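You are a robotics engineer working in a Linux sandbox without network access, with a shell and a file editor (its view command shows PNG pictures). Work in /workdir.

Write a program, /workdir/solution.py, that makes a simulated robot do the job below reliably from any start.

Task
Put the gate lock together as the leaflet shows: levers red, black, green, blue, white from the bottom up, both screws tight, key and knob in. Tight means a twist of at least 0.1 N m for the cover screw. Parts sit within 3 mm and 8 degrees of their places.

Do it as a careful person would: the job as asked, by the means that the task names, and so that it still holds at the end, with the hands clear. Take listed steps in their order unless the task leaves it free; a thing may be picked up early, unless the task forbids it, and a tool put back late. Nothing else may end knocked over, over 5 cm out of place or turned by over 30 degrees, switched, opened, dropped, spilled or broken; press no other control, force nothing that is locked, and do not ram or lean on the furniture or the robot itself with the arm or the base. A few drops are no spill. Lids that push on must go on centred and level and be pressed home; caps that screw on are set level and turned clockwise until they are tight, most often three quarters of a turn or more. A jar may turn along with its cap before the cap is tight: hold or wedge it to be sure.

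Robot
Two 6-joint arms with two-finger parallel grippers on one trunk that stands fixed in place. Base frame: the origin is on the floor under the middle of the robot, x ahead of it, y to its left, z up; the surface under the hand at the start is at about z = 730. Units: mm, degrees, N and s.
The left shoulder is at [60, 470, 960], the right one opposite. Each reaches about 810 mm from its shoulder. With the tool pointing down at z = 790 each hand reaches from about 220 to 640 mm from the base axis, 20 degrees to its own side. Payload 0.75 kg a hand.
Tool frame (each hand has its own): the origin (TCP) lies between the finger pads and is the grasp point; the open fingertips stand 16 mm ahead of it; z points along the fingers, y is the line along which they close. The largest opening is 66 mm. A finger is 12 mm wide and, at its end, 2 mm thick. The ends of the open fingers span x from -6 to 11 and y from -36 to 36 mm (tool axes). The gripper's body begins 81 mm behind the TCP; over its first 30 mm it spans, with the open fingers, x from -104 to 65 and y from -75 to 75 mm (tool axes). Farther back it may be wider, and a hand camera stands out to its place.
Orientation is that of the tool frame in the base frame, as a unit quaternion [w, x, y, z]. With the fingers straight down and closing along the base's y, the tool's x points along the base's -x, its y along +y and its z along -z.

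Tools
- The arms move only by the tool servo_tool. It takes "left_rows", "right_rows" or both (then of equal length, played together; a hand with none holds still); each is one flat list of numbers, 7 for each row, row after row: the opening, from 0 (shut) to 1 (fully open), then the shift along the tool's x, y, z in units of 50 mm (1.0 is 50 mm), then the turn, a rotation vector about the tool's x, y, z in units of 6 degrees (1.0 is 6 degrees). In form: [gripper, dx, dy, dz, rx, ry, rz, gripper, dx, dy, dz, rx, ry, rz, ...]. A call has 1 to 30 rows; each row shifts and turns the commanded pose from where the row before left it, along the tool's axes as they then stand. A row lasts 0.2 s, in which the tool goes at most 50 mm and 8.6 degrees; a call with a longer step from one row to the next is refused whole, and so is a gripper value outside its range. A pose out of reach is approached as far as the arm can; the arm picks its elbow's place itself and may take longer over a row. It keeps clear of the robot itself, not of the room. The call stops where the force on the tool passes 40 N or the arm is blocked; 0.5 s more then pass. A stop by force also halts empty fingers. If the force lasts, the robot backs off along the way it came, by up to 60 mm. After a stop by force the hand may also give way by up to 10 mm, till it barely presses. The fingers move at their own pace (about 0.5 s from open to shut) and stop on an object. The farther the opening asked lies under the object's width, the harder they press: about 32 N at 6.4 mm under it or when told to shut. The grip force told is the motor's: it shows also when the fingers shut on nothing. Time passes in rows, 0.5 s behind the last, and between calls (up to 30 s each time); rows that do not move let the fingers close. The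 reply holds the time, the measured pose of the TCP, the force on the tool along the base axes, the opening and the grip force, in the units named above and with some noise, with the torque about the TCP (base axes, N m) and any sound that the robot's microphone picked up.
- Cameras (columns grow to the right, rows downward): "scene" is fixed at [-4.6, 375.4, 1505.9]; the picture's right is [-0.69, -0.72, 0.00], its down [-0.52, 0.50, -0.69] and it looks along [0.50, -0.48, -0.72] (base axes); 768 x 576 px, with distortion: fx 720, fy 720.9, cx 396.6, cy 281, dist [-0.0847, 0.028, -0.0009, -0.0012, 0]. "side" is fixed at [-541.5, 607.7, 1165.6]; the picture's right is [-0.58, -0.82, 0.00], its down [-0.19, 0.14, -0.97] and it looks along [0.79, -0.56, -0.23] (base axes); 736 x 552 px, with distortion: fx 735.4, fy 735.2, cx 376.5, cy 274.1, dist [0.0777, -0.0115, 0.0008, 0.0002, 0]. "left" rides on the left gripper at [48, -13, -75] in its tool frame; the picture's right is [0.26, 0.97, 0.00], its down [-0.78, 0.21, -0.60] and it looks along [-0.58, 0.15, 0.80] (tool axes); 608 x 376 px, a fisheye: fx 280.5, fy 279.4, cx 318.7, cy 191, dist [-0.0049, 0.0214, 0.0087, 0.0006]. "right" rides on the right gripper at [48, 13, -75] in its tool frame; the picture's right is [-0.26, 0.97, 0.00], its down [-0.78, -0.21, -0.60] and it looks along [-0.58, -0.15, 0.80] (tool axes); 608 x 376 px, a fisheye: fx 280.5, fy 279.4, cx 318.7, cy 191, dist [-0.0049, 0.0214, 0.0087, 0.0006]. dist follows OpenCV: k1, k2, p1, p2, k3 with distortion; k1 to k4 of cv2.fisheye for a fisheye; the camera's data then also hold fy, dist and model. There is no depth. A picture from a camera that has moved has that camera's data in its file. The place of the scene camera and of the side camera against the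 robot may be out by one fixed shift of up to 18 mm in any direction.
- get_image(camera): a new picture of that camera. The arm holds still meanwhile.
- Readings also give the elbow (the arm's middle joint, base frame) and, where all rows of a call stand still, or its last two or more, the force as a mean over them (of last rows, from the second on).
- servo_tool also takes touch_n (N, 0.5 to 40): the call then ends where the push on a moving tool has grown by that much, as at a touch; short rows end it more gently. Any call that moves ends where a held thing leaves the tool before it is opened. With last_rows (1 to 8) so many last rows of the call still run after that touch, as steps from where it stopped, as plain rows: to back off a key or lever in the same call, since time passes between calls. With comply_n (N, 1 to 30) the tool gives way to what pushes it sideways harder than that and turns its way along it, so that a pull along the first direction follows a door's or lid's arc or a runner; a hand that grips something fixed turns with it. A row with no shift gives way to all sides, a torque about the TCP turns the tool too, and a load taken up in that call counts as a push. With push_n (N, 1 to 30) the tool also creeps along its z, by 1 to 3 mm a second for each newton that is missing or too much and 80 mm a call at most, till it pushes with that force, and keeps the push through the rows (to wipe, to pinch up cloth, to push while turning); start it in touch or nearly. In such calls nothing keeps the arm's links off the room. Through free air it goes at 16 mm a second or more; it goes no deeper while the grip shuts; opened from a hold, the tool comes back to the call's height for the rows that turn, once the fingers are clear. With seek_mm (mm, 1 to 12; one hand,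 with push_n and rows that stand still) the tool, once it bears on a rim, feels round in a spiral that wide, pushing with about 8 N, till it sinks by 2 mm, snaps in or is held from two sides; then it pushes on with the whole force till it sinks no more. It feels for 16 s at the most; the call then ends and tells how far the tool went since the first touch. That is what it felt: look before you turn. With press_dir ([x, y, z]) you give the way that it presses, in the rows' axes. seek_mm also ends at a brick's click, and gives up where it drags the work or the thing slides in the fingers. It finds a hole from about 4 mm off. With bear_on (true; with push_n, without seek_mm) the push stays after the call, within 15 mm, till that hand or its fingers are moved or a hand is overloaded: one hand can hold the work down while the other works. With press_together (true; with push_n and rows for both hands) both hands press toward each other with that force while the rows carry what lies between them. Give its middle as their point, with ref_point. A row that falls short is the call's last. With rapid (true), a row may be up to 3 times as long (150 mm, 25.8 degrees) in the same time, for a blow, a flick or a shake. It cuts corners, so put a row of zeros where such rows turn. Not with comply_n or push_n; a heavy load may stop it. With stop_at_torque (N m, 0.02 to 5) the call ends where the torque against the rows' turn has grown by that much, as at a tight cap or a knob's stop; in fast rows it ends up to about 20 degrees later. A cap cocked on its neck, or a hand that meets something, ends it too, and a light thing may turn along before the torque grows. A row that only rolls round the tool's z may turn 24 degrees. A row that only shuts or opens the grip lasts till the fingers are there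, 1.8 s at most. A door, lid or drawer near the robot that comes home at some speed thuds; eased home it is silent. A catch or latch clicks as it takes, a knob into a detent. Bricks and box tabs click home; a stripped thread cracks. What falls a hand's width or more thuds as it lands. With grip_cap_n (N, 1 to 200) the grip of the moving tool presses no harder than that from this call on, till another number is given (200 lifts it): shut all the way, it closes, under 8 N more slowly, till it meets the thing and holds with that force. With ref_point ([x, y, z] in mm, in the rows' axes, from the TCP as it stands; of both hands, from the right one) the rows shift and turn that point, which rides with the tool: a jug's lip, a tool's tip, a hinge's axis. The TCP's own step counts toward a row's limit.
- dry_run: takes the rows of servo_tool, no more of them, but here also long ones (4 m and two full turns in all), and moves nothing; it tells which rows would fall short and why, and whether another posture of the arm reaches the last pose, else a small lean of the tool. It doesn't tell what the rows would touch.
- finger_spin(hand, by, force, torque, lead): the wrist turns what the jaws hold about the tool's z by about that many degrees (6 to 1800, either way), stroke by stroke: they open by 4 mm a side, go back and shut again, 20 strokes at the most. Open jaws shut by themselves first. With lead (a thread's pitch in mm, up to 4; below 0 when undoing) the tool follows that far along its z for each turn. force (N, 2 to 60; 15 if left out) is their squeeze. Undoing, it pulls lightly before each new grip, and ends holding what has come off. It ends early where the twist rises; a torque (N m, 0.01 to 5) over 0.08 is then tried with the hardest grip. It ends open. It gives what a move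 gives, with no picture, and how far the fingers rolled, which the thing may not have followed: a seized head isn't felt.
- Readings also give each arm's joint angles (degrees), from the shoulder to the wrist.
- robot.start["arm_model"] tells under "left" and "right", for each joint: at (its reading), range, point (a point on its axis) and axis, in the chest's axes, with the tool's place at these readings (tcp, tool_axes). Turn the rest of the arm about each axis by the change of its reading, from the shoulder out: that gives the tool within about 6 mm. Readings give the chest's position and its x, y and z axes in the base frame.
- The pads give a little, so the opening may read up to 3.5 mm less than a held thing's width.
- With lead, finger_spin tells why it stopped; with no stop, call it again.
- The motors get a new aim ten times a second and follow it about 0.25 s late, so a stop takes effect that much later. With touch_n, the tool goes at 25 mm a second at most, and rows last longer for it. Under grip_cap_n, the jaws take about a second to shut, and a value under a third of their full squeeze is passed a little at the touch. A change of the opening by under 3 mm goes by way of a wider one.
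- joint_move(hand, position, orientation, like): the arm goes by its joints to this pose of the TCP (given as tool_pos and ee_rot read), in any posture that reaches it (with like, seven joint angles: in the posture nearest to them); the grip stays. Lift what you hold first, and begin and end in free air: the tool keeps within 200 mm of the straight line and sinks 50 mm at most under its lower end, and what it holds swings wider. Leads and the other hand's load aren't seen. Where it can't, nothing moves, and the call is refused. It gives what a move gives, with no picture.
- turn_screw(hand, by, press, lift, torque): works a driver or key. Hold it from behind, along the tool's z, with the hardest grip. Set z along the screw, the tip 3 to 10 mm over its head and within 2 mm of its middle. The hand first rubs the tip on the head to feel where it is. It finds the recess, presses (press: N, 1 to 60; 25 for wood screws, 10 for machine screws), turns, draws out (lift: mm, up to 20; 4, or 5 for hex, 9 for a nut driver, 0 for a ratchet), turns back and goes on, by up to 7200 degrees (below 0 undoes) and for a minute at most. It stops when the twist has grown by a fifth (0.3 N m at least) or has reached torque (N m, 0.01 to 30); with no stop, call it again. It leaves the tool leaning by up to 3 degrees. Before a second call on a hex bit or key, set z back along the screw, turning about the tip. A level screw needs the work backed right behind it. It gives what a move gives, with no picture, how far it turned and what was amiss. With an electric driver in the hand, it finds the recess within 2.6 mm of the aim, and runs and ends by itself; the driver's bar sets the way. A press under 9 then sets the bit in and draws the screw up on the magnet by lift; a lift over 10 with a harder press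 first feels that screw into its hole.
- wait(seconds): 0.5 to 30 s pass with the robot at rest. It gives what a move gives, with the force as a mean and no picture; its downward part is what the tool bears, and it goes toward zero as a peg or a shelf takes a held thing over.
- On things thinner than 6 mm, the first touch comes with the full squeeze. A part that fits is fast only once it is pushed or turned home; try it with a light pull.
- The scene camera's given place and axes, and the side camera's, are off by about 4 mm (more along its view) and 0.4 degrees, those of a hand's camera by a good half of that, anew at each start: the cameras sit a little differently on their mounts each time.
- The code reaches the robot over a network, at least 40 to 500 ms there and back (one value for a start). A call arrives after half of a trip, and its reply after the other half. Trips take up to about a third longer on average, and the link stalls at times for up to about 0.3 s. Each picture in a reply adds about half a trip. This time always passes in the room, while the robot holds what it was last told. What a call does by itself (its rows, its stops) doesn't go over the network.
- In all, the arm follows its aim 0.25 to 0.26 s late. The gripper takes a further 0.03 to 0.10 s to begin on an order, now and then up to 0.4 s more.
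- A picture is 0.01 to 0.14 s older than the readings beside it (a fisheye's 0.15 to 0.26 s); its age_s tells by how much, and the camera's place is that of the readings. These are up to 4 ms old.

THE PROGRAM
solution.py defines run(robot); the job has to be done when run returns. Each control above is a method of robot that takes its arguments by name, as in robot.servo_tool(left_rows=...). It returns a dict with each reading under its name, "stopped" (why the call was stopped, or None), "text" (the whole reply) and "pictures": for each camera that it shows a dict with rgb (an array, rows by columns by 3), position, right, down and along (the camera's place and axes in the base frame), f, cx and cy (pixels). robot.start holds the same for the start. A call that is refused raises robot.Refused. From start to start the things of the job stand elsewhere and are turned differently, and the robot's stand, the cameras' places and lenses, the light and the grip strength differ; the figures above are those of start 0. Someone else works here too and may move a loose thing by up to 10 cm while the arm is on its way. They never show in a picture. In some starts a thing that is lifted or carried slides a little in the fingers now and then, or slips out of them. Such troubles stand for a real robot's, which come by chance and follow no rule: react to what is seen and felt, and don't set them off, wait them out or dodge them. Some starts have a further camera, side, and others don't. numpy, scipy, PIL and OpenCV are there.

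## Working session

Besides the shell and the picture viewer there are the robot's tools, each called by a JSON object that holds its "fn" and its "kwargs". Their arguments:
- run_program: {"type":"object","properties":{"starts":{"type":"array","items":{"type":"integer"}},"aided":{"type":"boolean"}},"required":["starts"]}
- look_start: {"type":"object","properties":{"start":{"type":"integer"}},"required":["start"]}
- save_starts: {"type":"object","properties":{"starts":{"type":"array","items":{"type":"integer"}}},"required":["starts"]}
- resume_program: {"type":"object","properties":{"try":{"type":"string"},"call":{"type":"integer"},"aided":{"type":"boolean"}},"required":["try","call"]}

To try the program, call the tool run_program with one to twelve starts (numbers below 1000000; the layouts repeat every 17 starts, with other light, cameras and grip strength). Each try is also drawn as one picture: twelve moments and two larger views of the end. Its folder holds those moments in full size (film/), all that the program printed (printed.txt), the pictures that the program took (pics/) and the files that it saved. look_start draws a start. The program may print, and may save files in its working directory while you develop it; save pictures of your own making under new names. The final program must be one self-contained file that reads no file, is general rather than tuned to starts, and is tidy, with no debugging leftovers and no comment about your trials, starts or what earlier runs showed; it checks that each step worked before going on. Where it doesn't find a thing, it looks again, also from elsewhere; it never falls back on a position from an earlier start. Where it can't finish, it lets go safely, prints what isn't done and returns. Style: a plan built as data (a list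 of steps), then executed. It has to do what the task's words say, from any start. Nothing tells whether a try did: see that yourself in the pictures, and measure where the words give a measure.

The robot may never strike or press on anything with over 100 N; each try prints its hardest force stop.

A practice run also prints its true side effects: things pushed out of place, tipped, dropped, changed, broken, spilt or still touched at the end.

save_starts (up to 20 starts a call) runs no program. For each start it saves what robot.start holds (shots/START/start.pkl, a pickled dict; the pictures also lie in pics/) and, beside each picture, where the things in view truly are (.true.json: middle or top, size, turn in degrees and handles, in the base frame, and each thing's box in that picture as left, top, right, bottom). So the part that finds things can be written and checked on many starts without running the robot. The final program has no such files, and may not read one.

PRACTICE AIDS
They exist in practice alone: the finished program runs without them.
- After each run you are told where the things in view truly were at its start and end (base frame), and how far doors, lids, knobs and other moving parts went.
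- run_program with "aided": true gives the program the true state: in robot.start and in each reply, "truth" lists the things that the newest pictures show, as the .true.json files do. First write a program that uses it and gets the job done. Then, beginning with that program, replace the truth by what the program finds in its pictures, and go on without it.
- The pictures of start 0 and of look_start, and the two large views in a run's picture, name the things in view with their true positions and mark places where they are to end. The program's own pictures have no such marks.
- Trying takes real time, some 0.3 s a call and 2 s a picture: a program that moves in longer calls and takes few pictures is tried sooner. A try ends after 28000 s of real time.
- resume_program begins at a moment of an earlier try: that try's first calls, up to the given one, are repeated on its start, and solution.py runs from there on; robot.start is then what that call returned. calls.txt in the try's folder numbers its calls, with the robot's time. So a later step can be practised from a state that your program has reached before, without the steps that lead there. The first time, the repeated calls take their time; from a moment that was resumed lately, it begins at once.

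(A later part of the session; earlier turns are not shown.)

```bash
cd /workdir; cat src/20_shapes.py src/25_models.py src/30_vision.py
```

```text
# ---------------------------------------------------------------- solid models

def circle(x, y, radius, sides):
    a = np.arange(sides) * 2 * np.pi / sides
    radius *= 1 + (np.pi / sides) ** 2 / 3
    return np.c_[x + radius * np.cos(a), y + radius * np.sin(a)]


def prism(outline, z0, z1):
    return np.array([np.c_[outline, np.full(len(outline), z)] for z in (z0, z1)], float)


def box(x0, x1, y0, y1, z0, z1):
    return prism([(x0, y0), (x1, y0), (x1, y1), (x0, y1)], z0, z1)


def lathe(profile, x=0, y=0, sides=16):
    return np.array([np.c_[circle(x, y, r, sides), np.full(sides, z)] for r, z in profile])


def rod(x, y, radius, z0, z1, sides=16):
    return lathe([(radius, z0), (radius, z1)], x, y, sides)


def area_normal(ring):
    return np.cross(ring - ring[0], np.roll(ring, -1, 0) - ring[0]).sum(0)


MARKS = ("line", "red", "black", "green", "blue", "white")


class Shape:
    """Pieces, each a stack of rings and a kind: a material, "hole", "pit" or one of the flat MARKS."""

    def __init__(self, pieces, step=2.0):
        self.pieces = pieces
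        lines, faces = [], []
        for rings, kind in pieces:
            if area_normal(rings[0]) @ (rings[-1] - rings[0]).mean(0) < 0:
                rings = rings[:, ::-1]
            lines += self._lines(rings, kind)
            faces += self._faces(rings, kind)
        self.triangles, self.normals, self.signs = map(np.array, zip(*faces))
        start, end, first, second, marked = map(np.array, zip(*lines))
        lengths = np.linalg.norm(end - start, axis=1)
        counts = np.maximum(1, np.round(lengths / step)).astype(int)
        line = np.repeat(np.arange(len(counts)), counts)
        along = np.concatenate([(np.arange(n) + 0.5) / n for n in counts])
        self.points = start[line] + (end - start)[line] * along[:, None]
        self.tangents = unit(end - start)[line]
        self.lengths = (lengths / counts)[line]
        self.sides = first[line], second[line]
        self.sharp = (((first * second).sum(1) < 0.8) | marked)[line]
        solids = [rings for rings, kind in pieces if kind not in ("hole", "pit", *MARKS)]
        self.corners = np.concatenate([rings.reshape(-1, 3) for rings in solids])
        self.middle = (self.corners.min(0) + self.corners.max(0)) / 2
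        self.radius = np.linalg.norm(self.corners - self.middle, axis=1).max()
        self.blocks = np.array([self._block(rings) for rings in solids])

    @staticmethod
    def _normals(rings, kind):
        """Outward normals of the bottom cap, the side faces and the top cap."""
        following = np.roll(rings, -1, 1)
        sides = unit(np.cross(following[1:] - rings[:-1], rings[1:] - following[:-1]))
        top, bottom = unit(area_normal(rings[-1])), -unit(area_normal(rings[0]))
        return top if kind == "pit" else bottom, -sides if kind in ("hole", "pit") else sides, top

    def _lines(self, rings, kind):
        bottom, sides, top = self._normals(rings, kind)
        levels, n = rings.shape[:2]
        if kind in MARKS:
            return [(rings[-1, j - 1], rings[-1, j], top, top, True) for j in range(n)]
        normals = np.concatenate([np.tile(bottom, (1, n, 1)), sides, np.tile(top, (1, n, 1))])
        return ([(rings[i, j], rings[i, (j + 1) % n], normals[i, j], normals[i + 1, j], False)
                 for i in range(levels) for j in range(n)]
                + [(rings[i, j], rings[i + 1, j], sides[i, j - 1], sides[i, j], False)
                   for i in range(levels - 1) for j in range(n)])

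    def _faces(self, rings, kind):
        """Triangles with a sign: the caps of holes and pits cancel the faces that they lie in."""
        if kind in MARKS:
            return []
        bottom, sides, top = self._normals(rings, kind)
        levels, n = rings.shape[:2]
        faces = []
        for i, j in itertools.product(range(levels - 1), range(n)):
            a, b, c, d = rings[i, j], rings[i, (j + 1) % n], rings[i + 1, (j + 1) % n], rings[i + 1, j]
            faces += [((a, b, c), sides[i, j], 1), ((a, c, d), sides[i, j], 1)]
        for ring, normal, cut in ((rings[0], bottom, kind == "hole"), (rings[-1], top, kind in ("hole", "pit"))):
            areas = np.cross(ring[1:-1] - ring[0], ring[2:] - ring[0]) @ top
            faces += [((ring[0], ring[j], ring[j + 1]), normal, np.sign(area) * (-1 if cut else 1))
                      for j, area in enumerate(areas, 1) if abs(area) > 1e-6]
        return faces

    @staticmethod
    def _block(rings):
        """A box around a piece (middle, half size, radius of its upright edges) for clearances."""
        low, high = rings.min((0, 1)), rings.max((0, 1))
        half = (high - low) / 2
        return np.r_[(low + high) / 2, half, half[0] if abs(half[0] - half[1]) < 0.01 < rings.shape[1] - 8 else 0]

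    def hits(self, eye, points):
        """Which faces, of those that are turned to the eye, lie between it and each point."""
        facing = np.flatnonzero(((eye - self.triangles[:, 0]) * self.normals).sum(1) > 0)
        corners = self.triangles[facing] - eye
        planes = np.cross(corners, np.roll(corners, -1, 1))
        volume = (planes[:, 0] * corners[:, 2]).sum(1)
        planes = (planes * np.sign(volume)[:, None, None]).astype(np.float32)
        rays = (points - eye - 0.7 * unit(points - eye) + (3e-4, 6e-4, 1e-4)).astype(np.float32)
        a, b, c = (rays @ planes[:, k].T for k in range(3))
        return facing, (a > 0) & (b > 0) & (c > 0) & (a + b + c > np.abs(volume).astype(np.float32))

    def hides(self, eye, points):
        facing, crossed = self.hits(eye, points)
        return crossed @ self.signs[facing].astype(np.float32) > 0.5

    def seen_edges(self, eye):
        view = unit(eye - self.points)
        a, b = ((view * normals).sum(1) for normals in self.sides)
        index = np.flatnonzero(np.where(self.sharp, (a > 0.03) | (b > 0.03), a * b < 0))
        return index[~self.hides(eye, self.points[index] + 0.15 * (self.sides[0] + self.sides[1])[index])]

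    def distance(self, points):
        """Rough distance of each point from the solid, below zero inside."""
        rounding = self.blocks[:, 6]
        d = np.abs(points[:, None] - self.blocks[:, :3]) - self.blocks[:, 3:6]
        dx, dy, dz = d[..., 0] + rounding, d[..., 1] + rounding, d[..., 2]
        flat = np.hypot(np.maximum(dx, 0), np.maximum(dy, 0)) + np.minimum(np.maximum(dx, dy), 0) - rounding
        return (np.hypot(np.maximum(flat, 0), np.maximum(dz, 0)) + np.minimum(np.maximum(flat, dz), 0)).min(1)


# The origin of each model lies in its bottom face. The case's x points to the end with the gaps.

CASE = Shape([
    (box(-85, 85, -60, -56, 0, 29), "dark"), (box(-85, 85, 56, 60, 0, 29), "dark"),
    (box(-85, -81, -56, 56, 0, 29), "dark"), (box(-81, 85, -56, 56, 0, 4), "dark"),
    (box(81, 85, -56, -16, 4, 29), "dark"), (box(81, 85, 12, 35, 4, 29), "dark"),
    (box(81, 85, 54.6, 56, 4, 29), "dark"),
    (rod(-68, 43, 7.6, 4, 29), "dark"), (rod(-68, 43, 2.6, 12, 29, 12), "pit"),
    (rod(66, -43, 7.6, 4, 29), "dark"), (rod(66, -43, 2.6, 12, 29, 12), "pit"),
    (lathe([(3.9, 4), (3.9, 35), (2.7, 37)], -40, -2), "dark"), (rod(2, -36, 1.9, 4, 27, 12), "dark"),
    (lathe([(3, 4), (3, 34.5), (1.8, 36.5)], 66, 23, 12), "dark"),
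    (rod(-18, 32, 13.6, 4, 8.2, 24), "dark"), (rod(-18, 32, 10.4, 4, 8.2, 24), "pit"),
    (box(-48, -44.7, 24.4, 55.5, 4, 14), "dark"), (box(10.5, 30, 41.7, 44.8, 4, 14), "dark")], 2.5)

BOLT = Shape([
    (box(22, 78, -12.7, 12.7, 0, 24.5), "steel"), (box(-78, 22, -11.8, 11.8, 0, 3.5), "steel"),
    (box(-75, -47.4, -5, 5, 0, 3.5), "hole"), (box(-20.8, -15.2, -2.8, 2.8, 3.5, 23.5), "steel")])

LATCH = Shape([
    (prism([(30, 0), (72, 0), (72, 4), (57.6, 23.5), (30, 23.5)], -8.75, 8.75)[..., [0, 2, 1]], "steel"),
    (box(-72, 30, 2, 9.4, 0, 11), "steel"), (box(-72, -64.5, -21.4, 2, 0, 17), "steel")])

RING = Shape([(rod(0, 0, 9.2, 0, 9, 20), "brass"), (rod(0, 0, 2.75, 0, 9, 12), "hole")], 1.0)

FOLLOWER = Shape([
    (rod(0, 0, 10.2, 0, 24.5, 24), "brass"), (box(-4.3, 4.3, -4.3, 4.3, 0, 24.5), "hole"),
    (box(-16.2, -8.4, -10.5, 10.5, 6.2, 16.3), "brass")], 1.2)

KEYHOLE = np.r_[np.roll(circle(2, -36.3, 6.1, 12), 2, 0)[:-1], [(-1.1, -54.5), (5.1, -54.5)]]
COVER = Shape([
    (box(-85, 85, -60, 60, 0, 2.6), "dark"), (lathe([(16, 2.6), (16, 9.3), (13.1, 12.7)], -18, 32, 24), "brass"),
    (rod(-18, 32, 6.05, 0, 12.7), "hole"), (prism(KEYHOLE, 0, 2.6), "hole"),
    (rod(-68, 43, 3.4, 0, 2.6, 12), "hole"), (rod(66, -43, 3.4, 0, 2.6, 12), "hole"),
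    (rod(-40, -2, 4.55, 0, 2.6, 12), "hole"), (rod(66, 23, 3.7, 0, 2.6, 12), "hole")])

SCREW = Shape([
    (rod(0, 0, 3, 0, 19.5, 12), "steel"),
    (lathe([(5.4, 19.5), (5.4, 22), (5.05, 23), (4.3, 23.7), (3, 24)]), "steel")], 0.8)

KEY = Shape([
    (rod(0, 68, 17.85, -2.9, 2.9, 24)[..., [2, 0, 1]], "steel"),
    (rod(0, 68, 13.2, -2.9, 2.9, 24)[..., [2, 0, 1]], "hole"),
    (rod(0, 0, 4.7, 0, 52.3), "steel"), (box(-1.75, 1.75, -16.2, -4.1, 0.8, 15), "steel")], 1.5)

KNOB = Shape([
    (box(-4, 4, -4, 4, 0, 31), "steel"), (rod(0, 0, 10.8, 31, 37, 20), "brass"), (rod(0, 0, 8, 37, 44), "brass"),
    (lathe([(11, 44), (17, 47), (20.9, 51), (23, 57), (22.2, 62), (19, 68), (10, 71.5), (2, 72.5)], sides=24), "brass")],
    1.5)

KEY_BLOCK = Shape([(box(-100, 100, -27, 27, 0, 30), "wood")], 3)
KEY_IN_BLOCK = shift(-50, 0, 6)

LEVER_THICKNESS = 3.6


def lever(colour, belly, gate):
    """The origin lies in the pivot hole; the belly and the gate in the window differ by colour."""
    low, high = gate - 3.6, gate + 3.6
    body = [(-11, -15), (22.3, -15), (34.1, -15 - belly), (50.1, -15 - belly), (61.5, -15), (66, -15), (66, 15),
            (-11, 15)]
    window = [(30.1, -11.6), (38, -11.6), (38, low), (48.1, low), (48.1, -11.6), (56, -11.6), (56, 5.7),
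              (48.1, 5.7), (48.1, high), (38, high), (38, 5.7), (30.1, 5.7)]
    top = LEVER_THICKNESS
    return Shape([(prism(body, 0, top), "brass"), (rod(0, 0, 4.6, 0, top), "hole"), (prism(window, 0, top), "hole"),
                  (box(8.1, 25.9, -15, 15, top, top + 0.05), colour)], 1.5)


def finger_pieces(side, grow=0.0):
    """One finger, its tip on the tool's middle plane: a wedge, a knuckle and a base."""
    g = grow
    wedge = np.array([[(22.8 + g, 7.3 - g, -57), (23.3 + g, 32.8 + g, -57), (-21.6 - g, 32.8 + g, -57),
                       (-27.6 - g, 7.3 - g, -57)],
                      [(8.8 + g, -g, 16 + g), (8.8 + g, 1.5 + g, 16 + g), (-1.2 - g, 1.5 + g, 16 + g),
                       (-1.2 - g, -g, 16 + g)]])
    knuckle = rod(18.8, -49.9, 8.8 + g, 7.3 - g, 25.7 + g, 20)[..., [0, 2, 1]]
    window = np.array([[(2.5, 1.75 + y, -1.6), (11, 6.1 + y, -45), (-13.3, 6.1 + y, -45)] for y in (0.01, -0.01)])
    pieces = [(wedge, "dark"), (knuckle, "dark"), (box(-22, 23, 7, 34, -90, -57), "dark"), (window, "line")]
    return [(rings * (1, side, 1), kind) for rings, kind in pieces]


FINGERS = {side: Shape(finger_pieces(side), 1.5) for side in (-1, 1)}
FINGER_SHADOWS = {side: Shape(finger_pieces(side, 1.0)[:3], 50) for side in (-1, 1)}


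def finger_shadows(tool, width):
    return [(FINGER_SHADOWS[side], tool @ shift(y=side * width / 2)) for side in (-1, 1)]


def finger_pair(width):
    """The edges of both fingers that stand out well in the hand's own picture."""
    shape = Shape([(rings + (0, side * width / 2, 0), kind) for side in (-1, 1) for rings, kind in finger_pieces(side)],
                  1.5)
    x, z = shape.points[:, 0], shape.points[:, 2]
    shape.lengths = shape.lengths * ((z > -36) | ((z > -50) & (x < -15)) | ((z > -57) & (x > 24)))
    return shape


# ---------------------------------------------------------------- pictures and edge fitting

def sample(image, pixels):
    pixels = pixels.astype(np.float32)
    return cv2.remap(image, pixels[..., 0], pixels[..., 1], cv2.INTER_LINEAR, borderMode=cv2.BORDER_REPLICATE)


class Picture:
    """A fisheye picture from a hand, with the arm's state when it was taken."""

    def __init__(self, arm, data):
        self.arm, self.q, self.width = arm, arm.q.copy(), arm.width
        self.rgb = data["rgb"]
        self.focal, self.centre = np.array([data["f"], data["fy"]]), np.array([data["cx"], data["cy"]])
        self.distortion = data["dist"]
        self.image = cv2.GaussianBlur(np.sqrt(self.rgb.astype(np.float32) + 6) * 16, (0, 0), 0.6)
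        self.responses = self.materials = None
        self.update()

    def update(self):
        """Take over the arm's newest calibration."""
        self.tool = self.arm.true_pose(self.q)
        self.pose = self.tool @ self.arm.mount
        self.eye = self.pose[:3, 3]

    def project(self, points):
        local = (points - self.eye) @ self.pose[:3, :3]
        radius = np.hypot(local[..., 0], local[..., 1]) + 1e-9
        theta = np.arctan2(radius, local[..., 2])
        t, (k1, k2, k3, k4) = theta * theta, self.distortion
        scale = theta * (1 + t * (k1 + t * (k2 + t * (k3 + t * k4)))) / radius
        return local[..., :2] * scale[..., None] * self.focal + self.centre

    def rays(self, pixels):
        flat = (pixels - self.centre) / self.focal
        radius = np.linalg.norm(flat, axis=-1) + 1e-9
        grid = np.linspace(0, 1.4, 60)
        theta = np.interp(radius, grid * np.polyval([*self.distortion[::-1], 1], grid * grid), grid)
        local = np.concatenate([flat * (np.sin(theta) / radius)[..., None], np.cos(theta)[..., None]], -1)
        return local @ self.pose[:3, :3].T

    def inside(self, pixels):
        height, width = self.rgb.shape[:2]
        u, v = pixels[..., 0], pixels[..., 1]
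        return (u > 3) & (u < width - 4) & (v > 3) & (v < height - 4) & (np.hypot(u - width / 2, v - height / 2) < 295)

    def fingers(self):
        return finger_shadows(self.tool, self.width)

    def hidden(self, points, solids):
        """Which points lie behind one of the (shape, pose) pairs."""
        covered = np.zeros(len(points), bool)
        for shape, pose in solids:
            eye, local = apply(inv(pose), self.eye), apply(inv(pose), points)
            rays, middle = unit(local - eye), shape.middle - eye
            near = ~covered & (np.linalg.norm(np.cross(rays, middle), axis=1) < shape.radius)
            if near.any():
                covered[near] = shape.hides(eye, local[near])
        return covered

    def outline(self, shape, pose, solids):
        """The visible edge points of a shape: in space, in the picture, their normals and their weights."""
        index = shape.seen_edges(apply(inv(pose), self.eye))
        index = index[(shape.lengths[index] > 0) & self.inside(self.project(apply(pose, shape.points[index])))]
        index = index[~self.hidden(apply(pose, shape.points[index]), solids)]
        points = apply(pose, shape.points[index])
        pixels = self.project(points)
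        along = (self.project(points + 0.1 * shape.tangents[index] @ pose[:3, :3].T) - pixels) * 10
        weights = np.minimum(np.linalg.norm(along, axis=1) * shape.lengths[index], 4)
        return points, pixels, unit(along)[:, ::-1] * (1, -1), weights

    def gradients(self, points, pivot):
        """How the points move in the picture with a twist about the pivot: n x 2 x 6."""
        pixels = self.project(points)
        moves = np.stack([(self.project(points + 0.01 * axis) - pixels) * 100 for axis in pivot[:3, :3].T], -1)
        return np.concatenate([moves, np.radians(np.cross(apply(inv(pivot), points)[:, None], moves))], -1)

    def nearest_edges(self, pixels, normals, reach):
        """For each point, how far along its normal the likeliest edge lies, and how clear it is."""
        steps = np.arange(-reach - 1.5, reach + 1.51, 0.5)
        lines = pixels[:, None] + normals[:, None] * steps[:, None]
        along = normals[:, None, ::-1] * (1, -1)
        profile = sum(sample(self.image, lines + k * along) for k in (-1, 0, 1)) / 3
        slope = np.linalg.norm(profile[:, 2:] - profile[:, :-2], axis=2) / math.sqrt(3)
        before, here, after, steps = slope[:, :-2], slope[:, 1:-1], slope[:, 2:], steps[2:-2]
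        peak = (here >= after) & (here > before) & (here > 1.25)
        best = (peak * (here / (here + 5)) ** 2 * np.exp(-0.5 * (steps / (0.6 * reach)) ** 2)).argmax(1)
        at = np.arange(len(pixels)), best
        a, b, c = before[at], here[at], after[at]
        return steps[best] + 0.5 * np.clip(0.5 * (a - c) / (a - 2 * b + c - 1e-6), -1, 1), peak[at] * b * b / (b * b + 6)

    def edge_response(self, level):
        """Edge strength in twelve directions, spread widely (level 0) to not at all (level 2)."""
        if self.responses is None:
            gx, gy = (cv2.Sobel(self.image, cv2.CV_32F, *d, scale=1 / 8) for d in ((1, 0), (0, 1)))
            mean = np.full((1, 3), 1 / 3)
            cos, sin = cv2.transform(gx * gx - gy * gy, mean), cv2.transform(2 * gx * gy, mean)
            size = cv2.magnitude(cos, sin) + 1e-6
            maps = [np.maximum(cos * math.cos(a) + sin * math.sin(a), 0) ** 2 / (size * (size + 9))
                    for a in np.arange(12) * np.pi / 6]
            self.responses = [np.stack([cv2.GaussianBlur(cv2.dilate(m, np.ones((r + 1, r + 1))), (0, 0), 0.5 + r / 2)
                                        for m in maps]) for r in (4, 2, 0)]
        return self.responses[level]


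@dataclass
class Fit:
    pose: np.ndarray
    score: float = 0.0              # share of the model's visible edges that the pictures bear out
    support: float = 0.0            # their length in pixels
    information: np.ndarray = None  # about the shape's own axes


@dataclass
class Guess:
    """A shape at a pose that may be off by sigma (mm, degrees) in the pivot's axes."""
    shape: Shape
    pose: np.ndarray
    pivot: np.ndarray
    sigma: tuple
    solids: list = field(default_factory=list)
    behind_fingers: bool = True

    def moved(self, x):
        return self.pivot @ twist(x) @ inv(self.pivot) @ self.pose

    def outline(self, picture, x):
        solids = self.solids + (picture.fingers() if self.behind_fingers else [])
        return picture.outline(self.shape, self.moved(x), solids)

    def refine(self, pictures, x=np.zeros(6), reaches=(4, 3, 2, 2)):
        """Pull the model's edges onto the nearest ones in the pictures."""
        prior = np.diag(1 / np.array(self.sigma, float) ** 2)
        for reach in reaches:
            rows = []
            for picture in pictures:
                points, pixels, normals, lengths = self.outline(picture, x)
                if len(points) >= 8:
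                    pivot = frame(self.pivot[:3, :3], apply(self.pivot, x[:3]))
                    slopes = np.einsum("nk,nkj->nj", normals, picture.gradients(points, pivot))
                    rows.append((slopes, lengths, *picture.nearest_edges(pixels, normals, reach)))
            if not rows:
                return Fit(self.pose)
            slopes, lengths, offsets, clarity = map(np.concatenate, zip(*rows))
            step = np.zeros(6)
            for width in (0.7, 0.45, 0.3):
                misfit = (offsets - slopes @ step) / (width * reach)
                weights = clarity * lengths * (2 / reach / (1 + misfit**2)) ** 2
                information = slopes.T @ (slopes * weights[:, None])
                step = np.linalg.solve(information + prior, slopes.T @ (weights * offsets) - prior @ x)
            x = np.r_[x[:3] + step[:3], untwist(twist(step) @ twist(x))[3:]]
        support = clarity * lengths @ np.exp(-0.5 * ((offsets - slopes @ step) / 0.6) ** 2)
        carry = adjoint(inv(pivot) @ self.moved(x))
        return Fit(self.moved(x), support / lengths.sum(), support, carry.T @ information @ carry)

    def search(self, pictures, tries=2000, keep=3):
        """Try many poses around the guess against the edge maps, and refine the best few."""
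        random, sigma = np.random.default_rng(0), np.array(self.sigma, float)
        views, metric = [], np.zeros((6, 6))
        for picture in pictures:
            points, pixels, normals, lengths = self.outline(picture, np.zeros(6))
            if len(points) >= 8:
                some = random.permutation(len(points))[:max(60, 160 // len(pictures))]
                moves, normals = picture.gradients(points[some], self.pivot), normals[some]
                direction = np.round(np.arctan2(normals[:, 1], normals[:, 0]) * 12 / np.pi).astype(int) % 12
                views.append((picture, pixels[some] + 0.5, moves, direction, lengths[some] * len(points) / len(some)))
                slopes = np.einsum("nk,nkj->nj", normals, moves)
                metric += slopes.T @ slopes / len(some)
        if not views:
            return Fit(self.pose)
        metric /= len(views)

        def rate(xs, level):
            total = 0
            for picture, pixels, moves, direction, lengths in views:
                response = picture.edge_response(level)
                u, v = (np.clip(pixels[:, k] + xs @ moves[:, k].T, 0, response.shape[2 - k] - 1).astype(int)
                        for k in (0, 1))
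                total = total + response[direction, v, u] @ lengths
            return total / sum(view[4].sum() for view in views) - 0.004 * ((xs / sigma) ** 2).sum(1)

        xs = random.normal(size=(tries, 6)) * sigma
        xs[0] = 0
        xs = xs[np.argsort(-rate(xs, 0))[:40]]
        for level, spread in ((0, 3), (0, 2), (1, 1.5), (1, 1), (2, 0.6)):
            scatter = np.linalg.cholesky(np.linalg.inv(metric * 3 / spread**2 + np.diag(2 / sigma**2)))
            near = xs[:, None] + random.normal(size=(len(xs), 40, 6)) @ scatter.T
            near[:, 0] = xs
            rates = rate(near.reshape(-1, 6), level).reshape(len(xs), -1)
            xs = near[np.arange(len(xs)), rates.argmax(1)][np.argsort(-rates.max(1))]
        distinct = []
        for x in xs:
            if all((x - other) @ metric @ (x - other) > 2 for other in distinct):
                distinct.append(x)
        return max((self.refine(pictures, x) for x in distinct[:keep]), key=lambda fit: fit.score)
```

```bash
cd /workdir; cat dev/harness.py; cat build.py dev/x0.py dev/lg.sh dev/ed.py; ls runs | tail -30; df -h /workdir | tail -1
```

```text
import pickle, sys, types, time, os, io, traceback
np.set_printoptions(precision=2,suppress=True,linewidth=200)
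LOG=[]; STATE={'calls':0}
_m=types.ModuleType('solmod'); sys.modules['solmod']=_m
for _k,_v in list(globals().items()):
    if isinstance(_v,type) and _v.__module__==__name__:
        _v.__module__='solmod'; setattr(_m,_k,_v)
DBG=open('dbg.txt','w')
def dbg(*a): print(*a,file=DBG,flush=True)
class Proxy:
    def __init__(s,r): s.r=r; s.start=r.start; s.Refused=r.Refused; s.truth={}; s.note(r.start); s.t=r.start.get('time',0)
    def note(s,r):
        t=r.get('truth')
        if t is None: return
        s.last=t['things'] if isinstance(t,dict) else t
        for x in s.last:
            k=x['name']
            if k=='cover screw': k=next(n for n in ('cover screw','cover screw2','x') if n=='x' or n not in s.truth or np.linalg.norm(np.array(s.truth[n]['centre'])-x['centre'])<5)
            o=s.truth.get(k)
            if o and k!='x' and np.linalg.norm(np.array(o['centre'])-x['centre'])>4 and k not in STATE.get('own',k): dbg('  MOVED',k,o['centre'],x['centre'],o['yaw'],x['yaw'])
            s.truth[k]=x
    def __getattr__(s,n):
        def f(**k):
            r=getattr(s.r,n)(**k); STATE['calls']+=1; s.t=r.get('time',s.t)
            if n=='get_image': s.note(r)
            if n not in('get_image','servo_tool') or r.get('stopped') or 'sound' in r.get('text',''):
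                dbg('  !!',n,STATE['calls'],r.get('stopped'),[l for l in r.get('text','').split('\n') if not l.startswith(('left_','right_','chest','time'))])
            return r
        return f
def shape_name(sh):
    for k,v in globals().items():
        if v is sh: return k
    return next((t.name for t in HANDS.scene.things.values() if t.shape is sh),'?')
_search=Guess.search
def search(self,pictures,*a,**k):
    if 'keep' in k: return _search(self,pictures,*a,**k)
    f=_search(self,pictures,*a,**k)
    if len(pictures)==1 and STATE.get('log'):
        p=pictures[0]; n=shape_name(self.shape)
        LOG.append(dict(call=STATE['calls'],name=n,rgb=p.rgb,pose=p.pose,tool=p.tool,width=p.width,hand=p.arm.hand,guess=self.pose,pivot=self.pivot,sigma=self.sigma,solids=[(shape_name(a),b) for a,b in self.solids],fit=f.pose,score=f.score))
        dbg(f'   #{len(LOG)-1} c{STATE["calls"]} {n} {f.score:.2f}/{f.support:.0f}',untwist(inv(self.pivot)@f.pose@inv(self.pose)@self.pivot))
    return f
Guess.search=search
def wrap(cls,name,after):
    g=getattr(cls,name)
    def f(self,*a,**k):
        r=g(self,*a,**k); after(self,r,*a,**k); return r
    setattr(cls,name,f)
#wrap(Hands,'close_in',lambda s,r,arm,goal:dbg('  close_in',-arm.offset_to(goal),untwist(inv(goal)@arm.pose)[3:]))
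#wrap(Hands,'line_up',lambda s,r,arm,goal:dbg('  line_up',-arm.offset_to(goal)-2*arm.stride(goal),untwist(inv(goal)@arm.pose)[3:]))
wrap(Hands,'lower',lambda s,r,arm,goal,*a,**k:dbg('  lower',-arm.offset_to(goal),arm.force))
wrap(Hands,'approach',lambda s,r,arm,goal,hs:dbg('  approach',hs[-1],-arm.offset_to(raised(goal,hs[-1])),untwist(inv(goal)@arm.pose)[3:]))
wrap(Hands,'reach_for',lambda s,r,t,m:dbg('  reach',-m.arm.offset_to(t.pose@m.grasp.pose)))
_seek=Arm.seek
def seek(s,*a,**k):
    P=s.pose; r=_seek(s,*a,**k); dbg('  seek',a,-s.offset_to(P),s.force,[l for l in s.reply['text'].split('\n') if not l.startswith(('left_','right_','chest','left j','right j'))]); return r
Arm.seek=seek
wrap(Planner,'next_move',lambda s,m,t,g:dbg('  move',m and f'{m.arm.hand} lean {angle(m.grasp.pose[:3,2],-UP):.0f} w {m.grasp.width:.0f} cost {m.cost:.1f} {m.final} {m.start[:3,3]} {m.goal[:3,3]}'))
wrap(Arm,'grip',lambda s,r,o:dbg('  grip',s.hand,round(o,1),'->',s.width,s.reply[s.hand+'_finger_force']))
def checkpoint(k):
    sc=HANDS.scene
    def ref(x): return x and (x.hand if isinstance(x,Arm) else x.name)
    st=dict(calls=STATE['calls'],arms={h:{a:v for a,v in vars(x).items() if a not in('robot','held','first_picture')}|{'reply':None} for h,x in HANDS.arms.items()},
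        things={n:(ref(t.holder),{a:getattr(t,a) for a in('local','landmark','last_seen','home')}|({'rests':t.rests,'wobble':t.wobble} if n=='cover' else {})) for n,t in sc.things.items()},
        sight=[(a.hand,*r) for a,*r in sc.calibration.sightings],cov=sc.calibration.covariance,extra={a:v for a,v in vars(sc).items() if a not in('arms','things','calibration','pictures')})
    import gzip; pickle.dump(st,gzip.open(f'ck{k}.pkl','wb',1))
def restore(path):
    import gzip; st=pickle.load(gzip.open(path,'rb')); sc=HANDS.scene; STATE['calls']=st['calls']
    for h,d in st['arms'].items(): vars(HANDS.arms[h]).update(d)
    for n,(holder,d) in st['things'].items():
        t=sc.things[n]; vars(t).update(d); t.holder=holder and (HANDS.arms.get(holder) or sc.things[holder])
        if holder in HANDS.arms: HANDS.arms[holder].held=t
    sc.calibration.sightings=[(HANDS.arms[h],*r) for h,*r in st['sight']]; sc.calibration.covariance=st['cov']; vars(sc).update(st['extra'])
def truth_poses(T):
    out={}
    M={'lock case':('case',(0,0)),'dead bolt':('bolt',(0,0)),'bevelled latch':('latch',(0,-6)),'brass ward ring':('ring',(0,0)),
       'brass follower':('follower',(-2.7,0)),'lock cover plate':('cover',(0,0)),'gate key':('key',(0,0)),'brass door knob':('knob',(0,0)),
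       'cover screw':('first screw',(0,0)),'cover screw2':('second screw',(0,0))}
    for c in LEVERS: M[c+'-marked lock lever']=(c+' lever',(27.5,-LEVERS[c][0]/2))
    for k,(n,o) in M.items():
        if k in T:
            t=T[k]; z=t['foot_top_z'][0] if n!='cover' else t['centre'][2]-7
            out[n]=shift(*t['centre'][:2],z)@turn('z',t['yaw'])@shift(-o[0],-o[1])
    return out
def begin(robot,resume=None):
    global HANDS,ROBOT
    ROBOT=Proxy(robot)
    if resume: ROBOT.start=pickle.load(open(os.path.dirname(resume)+'/start.pkl','rb'))
    pickle.dump(ROBOT.start,open('start.pkl','wb'))
    HANDS=Hands(ROBOT)
    if resume: restore(resume)
    return HANDS
def finish():
    pickle.dump(LOG,open('fits.pkl','wb')); print('cpu',round(time.process_time()))
CALLS=[]
_send=Arm.send
def send(self,aims,rest=0,**o):
    a0,q0,t0=self.aim.copy(),self.q.copy(),self.robot.t
    r=_send(self,aims,rest,**o)
    CALLS.append(dict(call=STATE['calls'],hand=self.hand,aim0=a0,q0=q0,aims=np.array(aims),rest=rest,q=self.q.copy(),t0=t0,t=self.robot.t,force=self.force,held=self.held and self.held.name,stopped=r,pose=self.pose,tag=STATE.get('tag'),lagstate=self.lag.state.copy(),direction=self.direction.copy(),torque=self.reply[self.hand+'_wrist_torque']))
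    return r
Arm.send=send
_finish=finish
def finish(): pickle.dump(CALLS,open('calls.pkl','wb')); _finish()

wrap(Tighten,'stroke',lambda s,r,*a:dbg('  twists',(np.array(r)*100).round()))
wrap(Scene,'see_seated',lambda s,r,t,p:dbg('  seated',t.name,r,untwist(t.local)))
wrap(Hands,'drag',lambda s,r,arm,step:dbg('  drag',step,arm.pose[:3,3],arm.force))
wrap(Scene,'find',lambda s,r,t,*a:STATE.get('log') and dbg('  find',t.name,r,r and untwist(t.pose)))
wrap(Scene,'see_turn',lambda s,r,t,p:dbg('  turn',round(heading(t.pose))))
wrap(Planner,'stance',lambda s,r,h,sw:dbg('  stance',r[0].hand,round(angle(r[1][:3,2],-UP)),round(reach(r[0].hand,h))))
def true_seat(step):
    '''true pose of the part against its seat, if the newest picture shows both'''
    name=getattr(step,'part',None); now={}
    for x in getattr(ROBOT,'last',[]): now.setdefault(x['name'],x)
    T=truth_poses(ROBOT.truth)
    if name is None or 'case' not in T: return ''
    if 'screw' in name: return [np.round([*apply(inv(T['case']),x['centre']),x['yaw']],1) for x in ROBOT.last if x['name']=='cover screw' and x['centre'][2]>745]
    if name not in T: return '?'
    return untwist(inv(T['case']@(shift(z=29.4) if step.base=='cover' else frame())@step.seat)@T[name])[[0,1,2,5]].round(1)
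TRUE={'bolt':'dead bolt','latch':'bevelled latch','ring':'brass ward ring','follower':'brass follower','cover':'lock cover plate','key':'gate key','knob':'brass door knob'}
RESUME=None; STEPS=None
def main(robot):
    H=begin(robot,RESUME)
    for k in STEPS or range(len(PLAN)):
        st=PLAN[k]; checkpoint(k); dbg('STEP',k,st,'call',STATE['calls'],'t',H.robot.t); part=getattr(st,'part','')
        STATE['own']=(TRUE.get(part),part.replace(' lever','-marked lock lever'))
        STATE['log']=k>0; c=STATE['calls']; ok=carry_out(st,H)
        r=true_seat(st); dbg('  TRUE',k,part,r)
        if not ok: print('FAILED',k,'from call',c); break
    checkpoint(99); print('end',STATE['calls'],H.robot.t)
    for arm in H.scene.arms: H.park(arm)
_recover=Hands.recover
def recover(s): dbg('  SETBACK',STATE['calls'],sys.exc_info()[1]); _recover(s)
Hands.recover=recover

def run(robot):
    try: main(robot)
    except Setback as e: print('setback',e)
    except Exception: print(traceback.format_exc())
    finish()
import sys,glob
src=''.join(open(f).read() for f in sorted(glob.glob('/workdir/src/*.py')))
open('/workdir/dev/lock.py','w').write(src)
if sys.argv[1:]==['final']: open('/workdir/solution.py','w').write(src)
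elif sys.argv[1:]:
    extra=open('/workdir/dev/harness.py').read()+open(sys.argv[1]).read()+'\n'+'\n'.join(sys.argv[2:])+'\n'
    open('/workdir/solution.py','w').write(src+'\n\n'+extra)

#!/bin/bash
# lg.sh RUN from_step to_step [pattern]
awk -v a=$2 -v b=$3 '/^STEP/{s=$2} s>=a&&s<=b' runs/$1*/dbg.txt | grep -E "${4:-STEP|TRUE|SETBACK|MOVED lock case|!!|move|find|drag|stance|twists|turn|lower|seek|seated}" | sed -e 's/  */ /g; s/\[ /[/g; s/ \]/]/g' | cut -c1-170
def sub(f,a,b,n=1):
    f='/workdir/'+f; s=open(f).read(); assert a in s,(f,a); open(f,'w').write(s.replace(a,b) if n==0 else s.replace(a,b,n))
def between(f,a,b,new):
    f='/workdir/'+f; s=open(f).read(); i=s.index(a); j=s.index(b,i) if b else len(s); open(f,'w').write(s[:i]+new+s[j:])
016_start1
017_start1
018_start1
019_start1
020_start1
021_start1
022_start1
023_start1
024_start1
025_start1
026_start1
027_start1
028_start1
029_start1
030_start1
031_start1
032_start1
033_start1
034_start1
035_start1
036_start1
036_start2
036_start3
036_start4
037_start1
037_start2
037_start3
037_start5
038_start1
039_start1
/dev/vda        252G  3.5G   78G   5% /
```

```bash
cd /workdir; cat dev/x11.py; ls runs/037_start1 runs/037_start1/film; dev/lg.sh 037_start1 0 20 | head -150
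```

```text
def jm(arm,aim):
    P=forward(arm.hand,aim); x,y,z,w=Rotation.from_matrix(P[:3,:3]).as_quat()
    arm.read(arm.robot.r.joint_move(hand=arm.hand,position=P[:3,3].tolist(),orientation=[w,x,y,z])); arm.aim=aim
def main(robot):
    H=begin(robot); out=[]
    for hand,p,lean,yaw in (('left',(400,-35,850),24,-80),):
        arm=H.arms[hand]; other=H.arms['left' if hand=='right' else 'right']
        other.line(PARKING[other.hand])
        base=shift(*p)@turn('z',bearing(hand,np.array(p)))@turn('y',-lean)@DOWN@turn('z',yaw)
        q0=arm.joints(base); arm.follow([q0],rest=1)
        d=np.array([.4,.5,.7,.8,-.8,.8])
        for mode in ('jm','rows'):
            go=(lambda a:jm(arm,a)) if mode=='jm' else (lambda a:arm.send([a]))
            for cyc in range(5):
                for k in (-7,-3,-2,-1,0,1.5,-4):
                    a=q0+d*k; go(a); out.append((mode,k,a.copy(),arm.q.copy(),arm.reply['time']))
    pickle.dump(out,open('out.pkl','wb'))
runs/037_start1:
calls.pkl
calls.txt
ck0.pkl
ck1.pkl
ck10.pkl
ck11.pkl
ck12.pkl
ck13.pkl
ck2.pkl
ck3.pkl
ck4.pkl
ck5.pkl
ck6.pkl
ck7.pkl
ck8.pkl
ck9.pkl
ck99.pkl
dbg.txt
film
film.png
fits.pkl
pics
printed.txt
solution.py
start.pkl

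runs/037_start1/film:
00_0s.png
01_24s.png
02_75s.png
03_111s.png
04_139s.png
05_174s.png
06_220s.png
07_272s.png
08_338s.png
09_474s.png
10_589s.png
11_726s.png
STEP 0 find the parts call 0 t 0.0
 TRUE 0 
STEP 1 put the bolt in call 20 t 29.3
 move right lean 10 w 25 cost 2.3 True [361.78 -249.12 730.] [406.72 -93.73 734.]
 move right lean 11 w 25 cost 1.2 True [360.77 -247.34 769.98] [406.72 -93.73 734.]
 lower [-0.22 -1. 0.19] [-1. -0.7 -2.1]
 lower [0.49 3.99 0.65] [-9.1 -5.3 12.9]
 lower [0.2 1.37 1.02] [-9.3 -8.4 18.9]
 lower [1. 3.07 2.06] [-9.6 -7.8 14.2]
 lower [2. 2.34 0.94] [-7.7 -5.4 14.4]
 lower [1.49 1.26 2.27] [-7.3 -6.5 16.]
 seated bolt True [30. -2.81 -0.03 0.5 -0.99 0.11]
 TRUE 1 bolt [-1.3 -0. 0. 0.]
STEP 2 put the ring in call 75 t 118.7
 move left lean 21 w 18 cost 3.3 True [567.14 154.18 729.68] [375.05 -68.03 739.34]
 move left lean 23 w 18 cost 1.3 True [570.04 155.78 774.7] [375.05 -68.03 739.34]
 lower [-1.11 -0.79 -0.32] [-0.6 -0.1 1.7]
 seated ring True [1.74 -35.68 4.64 -0.76 -5.06 -14.45]
 TRUE 2 ring [0.3 0.6 0. 176.]
STEP 3 put the red lever in call 98 t 147.3
 move left lean 21 w 30 cost 2.1 True [446.88 218.54 744.] [405.71 -20.04 738.92]
 move left lean 21 w 30 cost 0.7 True [445.9 218.97 789.39] [405.71 -20.04 738.92]
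 lower [7.11 -6.68 25.7] [-1.1 0.3 10.4]
 lower [0.54 -0.44 0.48] [1.1 -2.3 0.8]
 seated red lever True [-40.98 -1.91 8.32 0.57 0.1 1.25]
 TRUE 3 red lever [-1.1 -0.1 0.5 0.]
STEP 4 put the black lever in call 131 t 182.6
 move left lean 14 w 30 cost 4.3 True [290.22 217.53 744.] [405.73 -20.99 742.39]
 move left lean 15 w 30 cost 1.0 True [293.88 216.96 786.94] [405.73 -20.99 742.39]
 lower [-0.2 -0.02 -0.42] [-4.6 5.7 3.9]
 seated black lever True [-39.85 -1.66 11.85 0.37 0.14 1.32]
 TRUE 4 black lever [0.3 0.5 0.9 0.]
STEP 5 put the green lever in call 154 t 207.4
 move left lean 14 w 30 cost 2.7 True [498.95 218.89 744.] [404.82 -21.28 746.14]
 move left lean 14 w 30 cost 1.0 True [502.84 217.48 786.74] [404.82 -21.28 746.14]
 lower [0.92 -5.66 12.32] [-3.6 3.8 11.8]
 lower [1.96 -3.76 2.54] [-6.1 9.3 12.6]
 lower [1.65 -2.32 3.08] [-8.5 9.3 12.8]
 lower [2.47 -3.45 2.53] [-7.7 11.4 14.1]
 SETBACK 209 the green lever won't go in
 move left lean 32 w 30 cost 1.0 True [411.12 -26.11 819.82] [407.53 -24.31 745.41]
 lower [2.55 -3.7 2.58] [-3.8 4.8 7.3]
 lower [1.55 -2.42 1.68] [-7. 11.4 14.1]
 seated green lever True [-40.64 -1.88 16.66 0.17 -0.24 0.93]
 TRUE 5 green lever [1.1 0.2 1.3 -1.]
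STEP 6 put the blue lever in call 235 t 291.0
 move left lean 0 w 30 cost 1.7 False [342.35 217.8 744.] [299.56 6.54 730.]
 move left lean 0 w 30 cost 1.1 False [344.16 218. 790.9] [321.4 -22.5 730.]
 lower [1.46 -1.24 -0.42] [-2.5 6.2 7.6]
 move right lean 0 w 41 cost 9.1 True [322.9 -23.79 730.] [413.25 -31.08 749.88]
 SETBACK 255 the blue lever isn't where it was
 find blue lever True [315.2 69.86 730. 0. 0. -82.01]
 move right lean 0 w 41 cost 8.3 True [315.2 69.86 730.] [413.25 -31.08 749.88]
 move right lean 1 w 41 cost 1.7 True [314.39 74.01 780.] [413.25 -31.08 749.88]
 lower [1.32 0.16 -0.77] [-7. -9. 9.1]
 seated blue lever True [-39.6 -1.79 20.39 -0.61 0.37 1.79]
 TRUE 6 blue lever [0.3 0.3 1.7 1.]
STEP 7 put the white lever in call 284 t 358.8
 move left lean 0 w 30 cost 2.3 False [395.8 217.42 744.] [323.65 -22.5 730.]
 move left lean 2 w 30 cost 1.0 False [397.27 218.62 787.07] [323.65 -22.5 730.]
 lower [1.31 -1.89 -0.62] [-1.1 2.3 2.8]
 move right lean 0 w 41 cost 7.2 True [325.01 -24.45 730.] [415.07 -31.29 753.25]
 move right lean 1 w 41 cost 1.1 True [326.19 -21.67 772.67] [415.07 -31.29 753.25]
 lower [1.14 0.48 1.11] [-8.2 -10.5 11.5]
 seated white lever True [-39.43 -1.41 23.44 0.66 0.25 0.97]
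 TRUE 7 white lever [0.1 0. 2.1 0.]
STEP 8 put the latch in call 324 t 419.8
 move right lean 10 w 18 cost 3.1 True [270.41 -316.76 730.] [467.3 -97.05 743.7]
 move right lean 12 w 18 cost 1.2 True [271.63 -314.2 769.94] [467.3 -97.05 743.7]
 lower [0.3 -1.36 -0.15] [0.7 0. -0.9]
 seated latch True [30.74 44.89 3.89 -0.01 -0.15 0.36]
 TRUE 8 latch [1.9 -0.9 0. 0.]
STEP 9 put the follower in call 343 t 443.6
 move left lean 20 w 20 cost 4.6 True [423.6 285.81 730.] [451.46 -51.51 732.95]
 turn 92
 SETBACK 351 something holds the fingers off the follower
 move left lean 20 w 20 cost 4.6 True [423.95 285.91 729.8] [451.46 -51.51 732.95]
 turn 91
 turn 92
 move left lean 19 w 20 cost 2.5 True [424.83 285.61 776.77] [451.46 -51.51 732.95]
 lower [2.77 -2.83 3.23] [-4.7 7.2 9.5]
 seek (4, 3) [-1.17 -2.35 0.15] [3.9 -5.2 4.9] ['time: 502.8', 'the left tool went since the first touch: [-1.2, -2.0, 0.1]']
 lower [0.77 -0.57 2.94] [-5.2 5.9 12.4]
 lower [-1.16 0.21 -0.45] [-2.3 4.2 1.]
 seated follower True [-17.59 31.71 4.01 0.15 0.03 0.47]
 TRUE 9 follower [-1.1 -0.4 0. 1.]
STEP 10 draw the case nearer call 389 t 516.1
 drag [-17.07 -17.07 0.] [351.08 -130.91 764.73] [6.6 7.1 -4.]
 MOVED lock case [424.0, -74.0, 748.0] [408.0, -89.0, 748.0] -86.0 -85.0
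 MOVED brass follower [454.0, -50.0, 747.0] [438.0, -65.0, 747.0] -85.0 -85.0
 TRUE 10 
STEP 11 put the cover in call 402 t 539.9
 move right lean 10 w 32 cost 3.6 True [516.28 -303.74 744.7] [406.03 -87.72 760.08]
 move right lean 10 w 32 cost 2.5 True [515.83 -306.82 786.38] [406.03 -87.72 760.08]
 lower [0.12 -0.24 -0.12] [-0.5 -1.1 -3.1]
 TRUE 11 cover [-1.1 -0.9 0.6 -1.]
STEP 12 put the first screw in call 423 t 567.2
 move right lean 21 w 11 cost 1.6 True [251.02 124.21 730.] [443.02 -16.07 749.52]
 move right lean 19 w 11 cost 0.5 True [252.06 125.98 773.4] [443.02 -16.07 749.52]
 lower [1.17 0.29 -1.11] [1.3 1.2 0.5]
 seated first screw True [-68.15 43.61 -16.33 -11.52 9.29 134.49]
 TRUE 12 first screw [array([-68.4, 44.1, 31. , -103.])]
STEP 13 tighten the first screw call 444 t 591.4
 stance right 2 595
 stance right 2 595
 twists [1. 2. 1. 1. -2. -0.]
 twists [-1. -1. 2. -0. 5. 1.]
 SETBACK 490 the arm didn't follow
 stance right 2 596
 MOVED lock case [407.0, -89.0, 748.0] [412.0, -79.0, 748.0] -85.0 -87.0
 MOVED brass follower [438.0, -65.0, 747.0] [443.0, -56.0, 747.0] -85.0 -87.0
 stance right 4 605
 twists [5. -2. 5. -2. 0. -1.]
 twists [-4. 3. 3. 4. -3. 2.]
 SETBACK 529 the arm didn't follow
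 stance right 4 606
 SETBACK 533 the arm didn't follow
 stance right 4 606
 SETBACK 537 the arm didn't follow
 stance right 4 606
 SETBACK 539 the arm didn't follow
 TRUE 13 first screw [array([-67.9, 42.6, 30. , 21.])]
```

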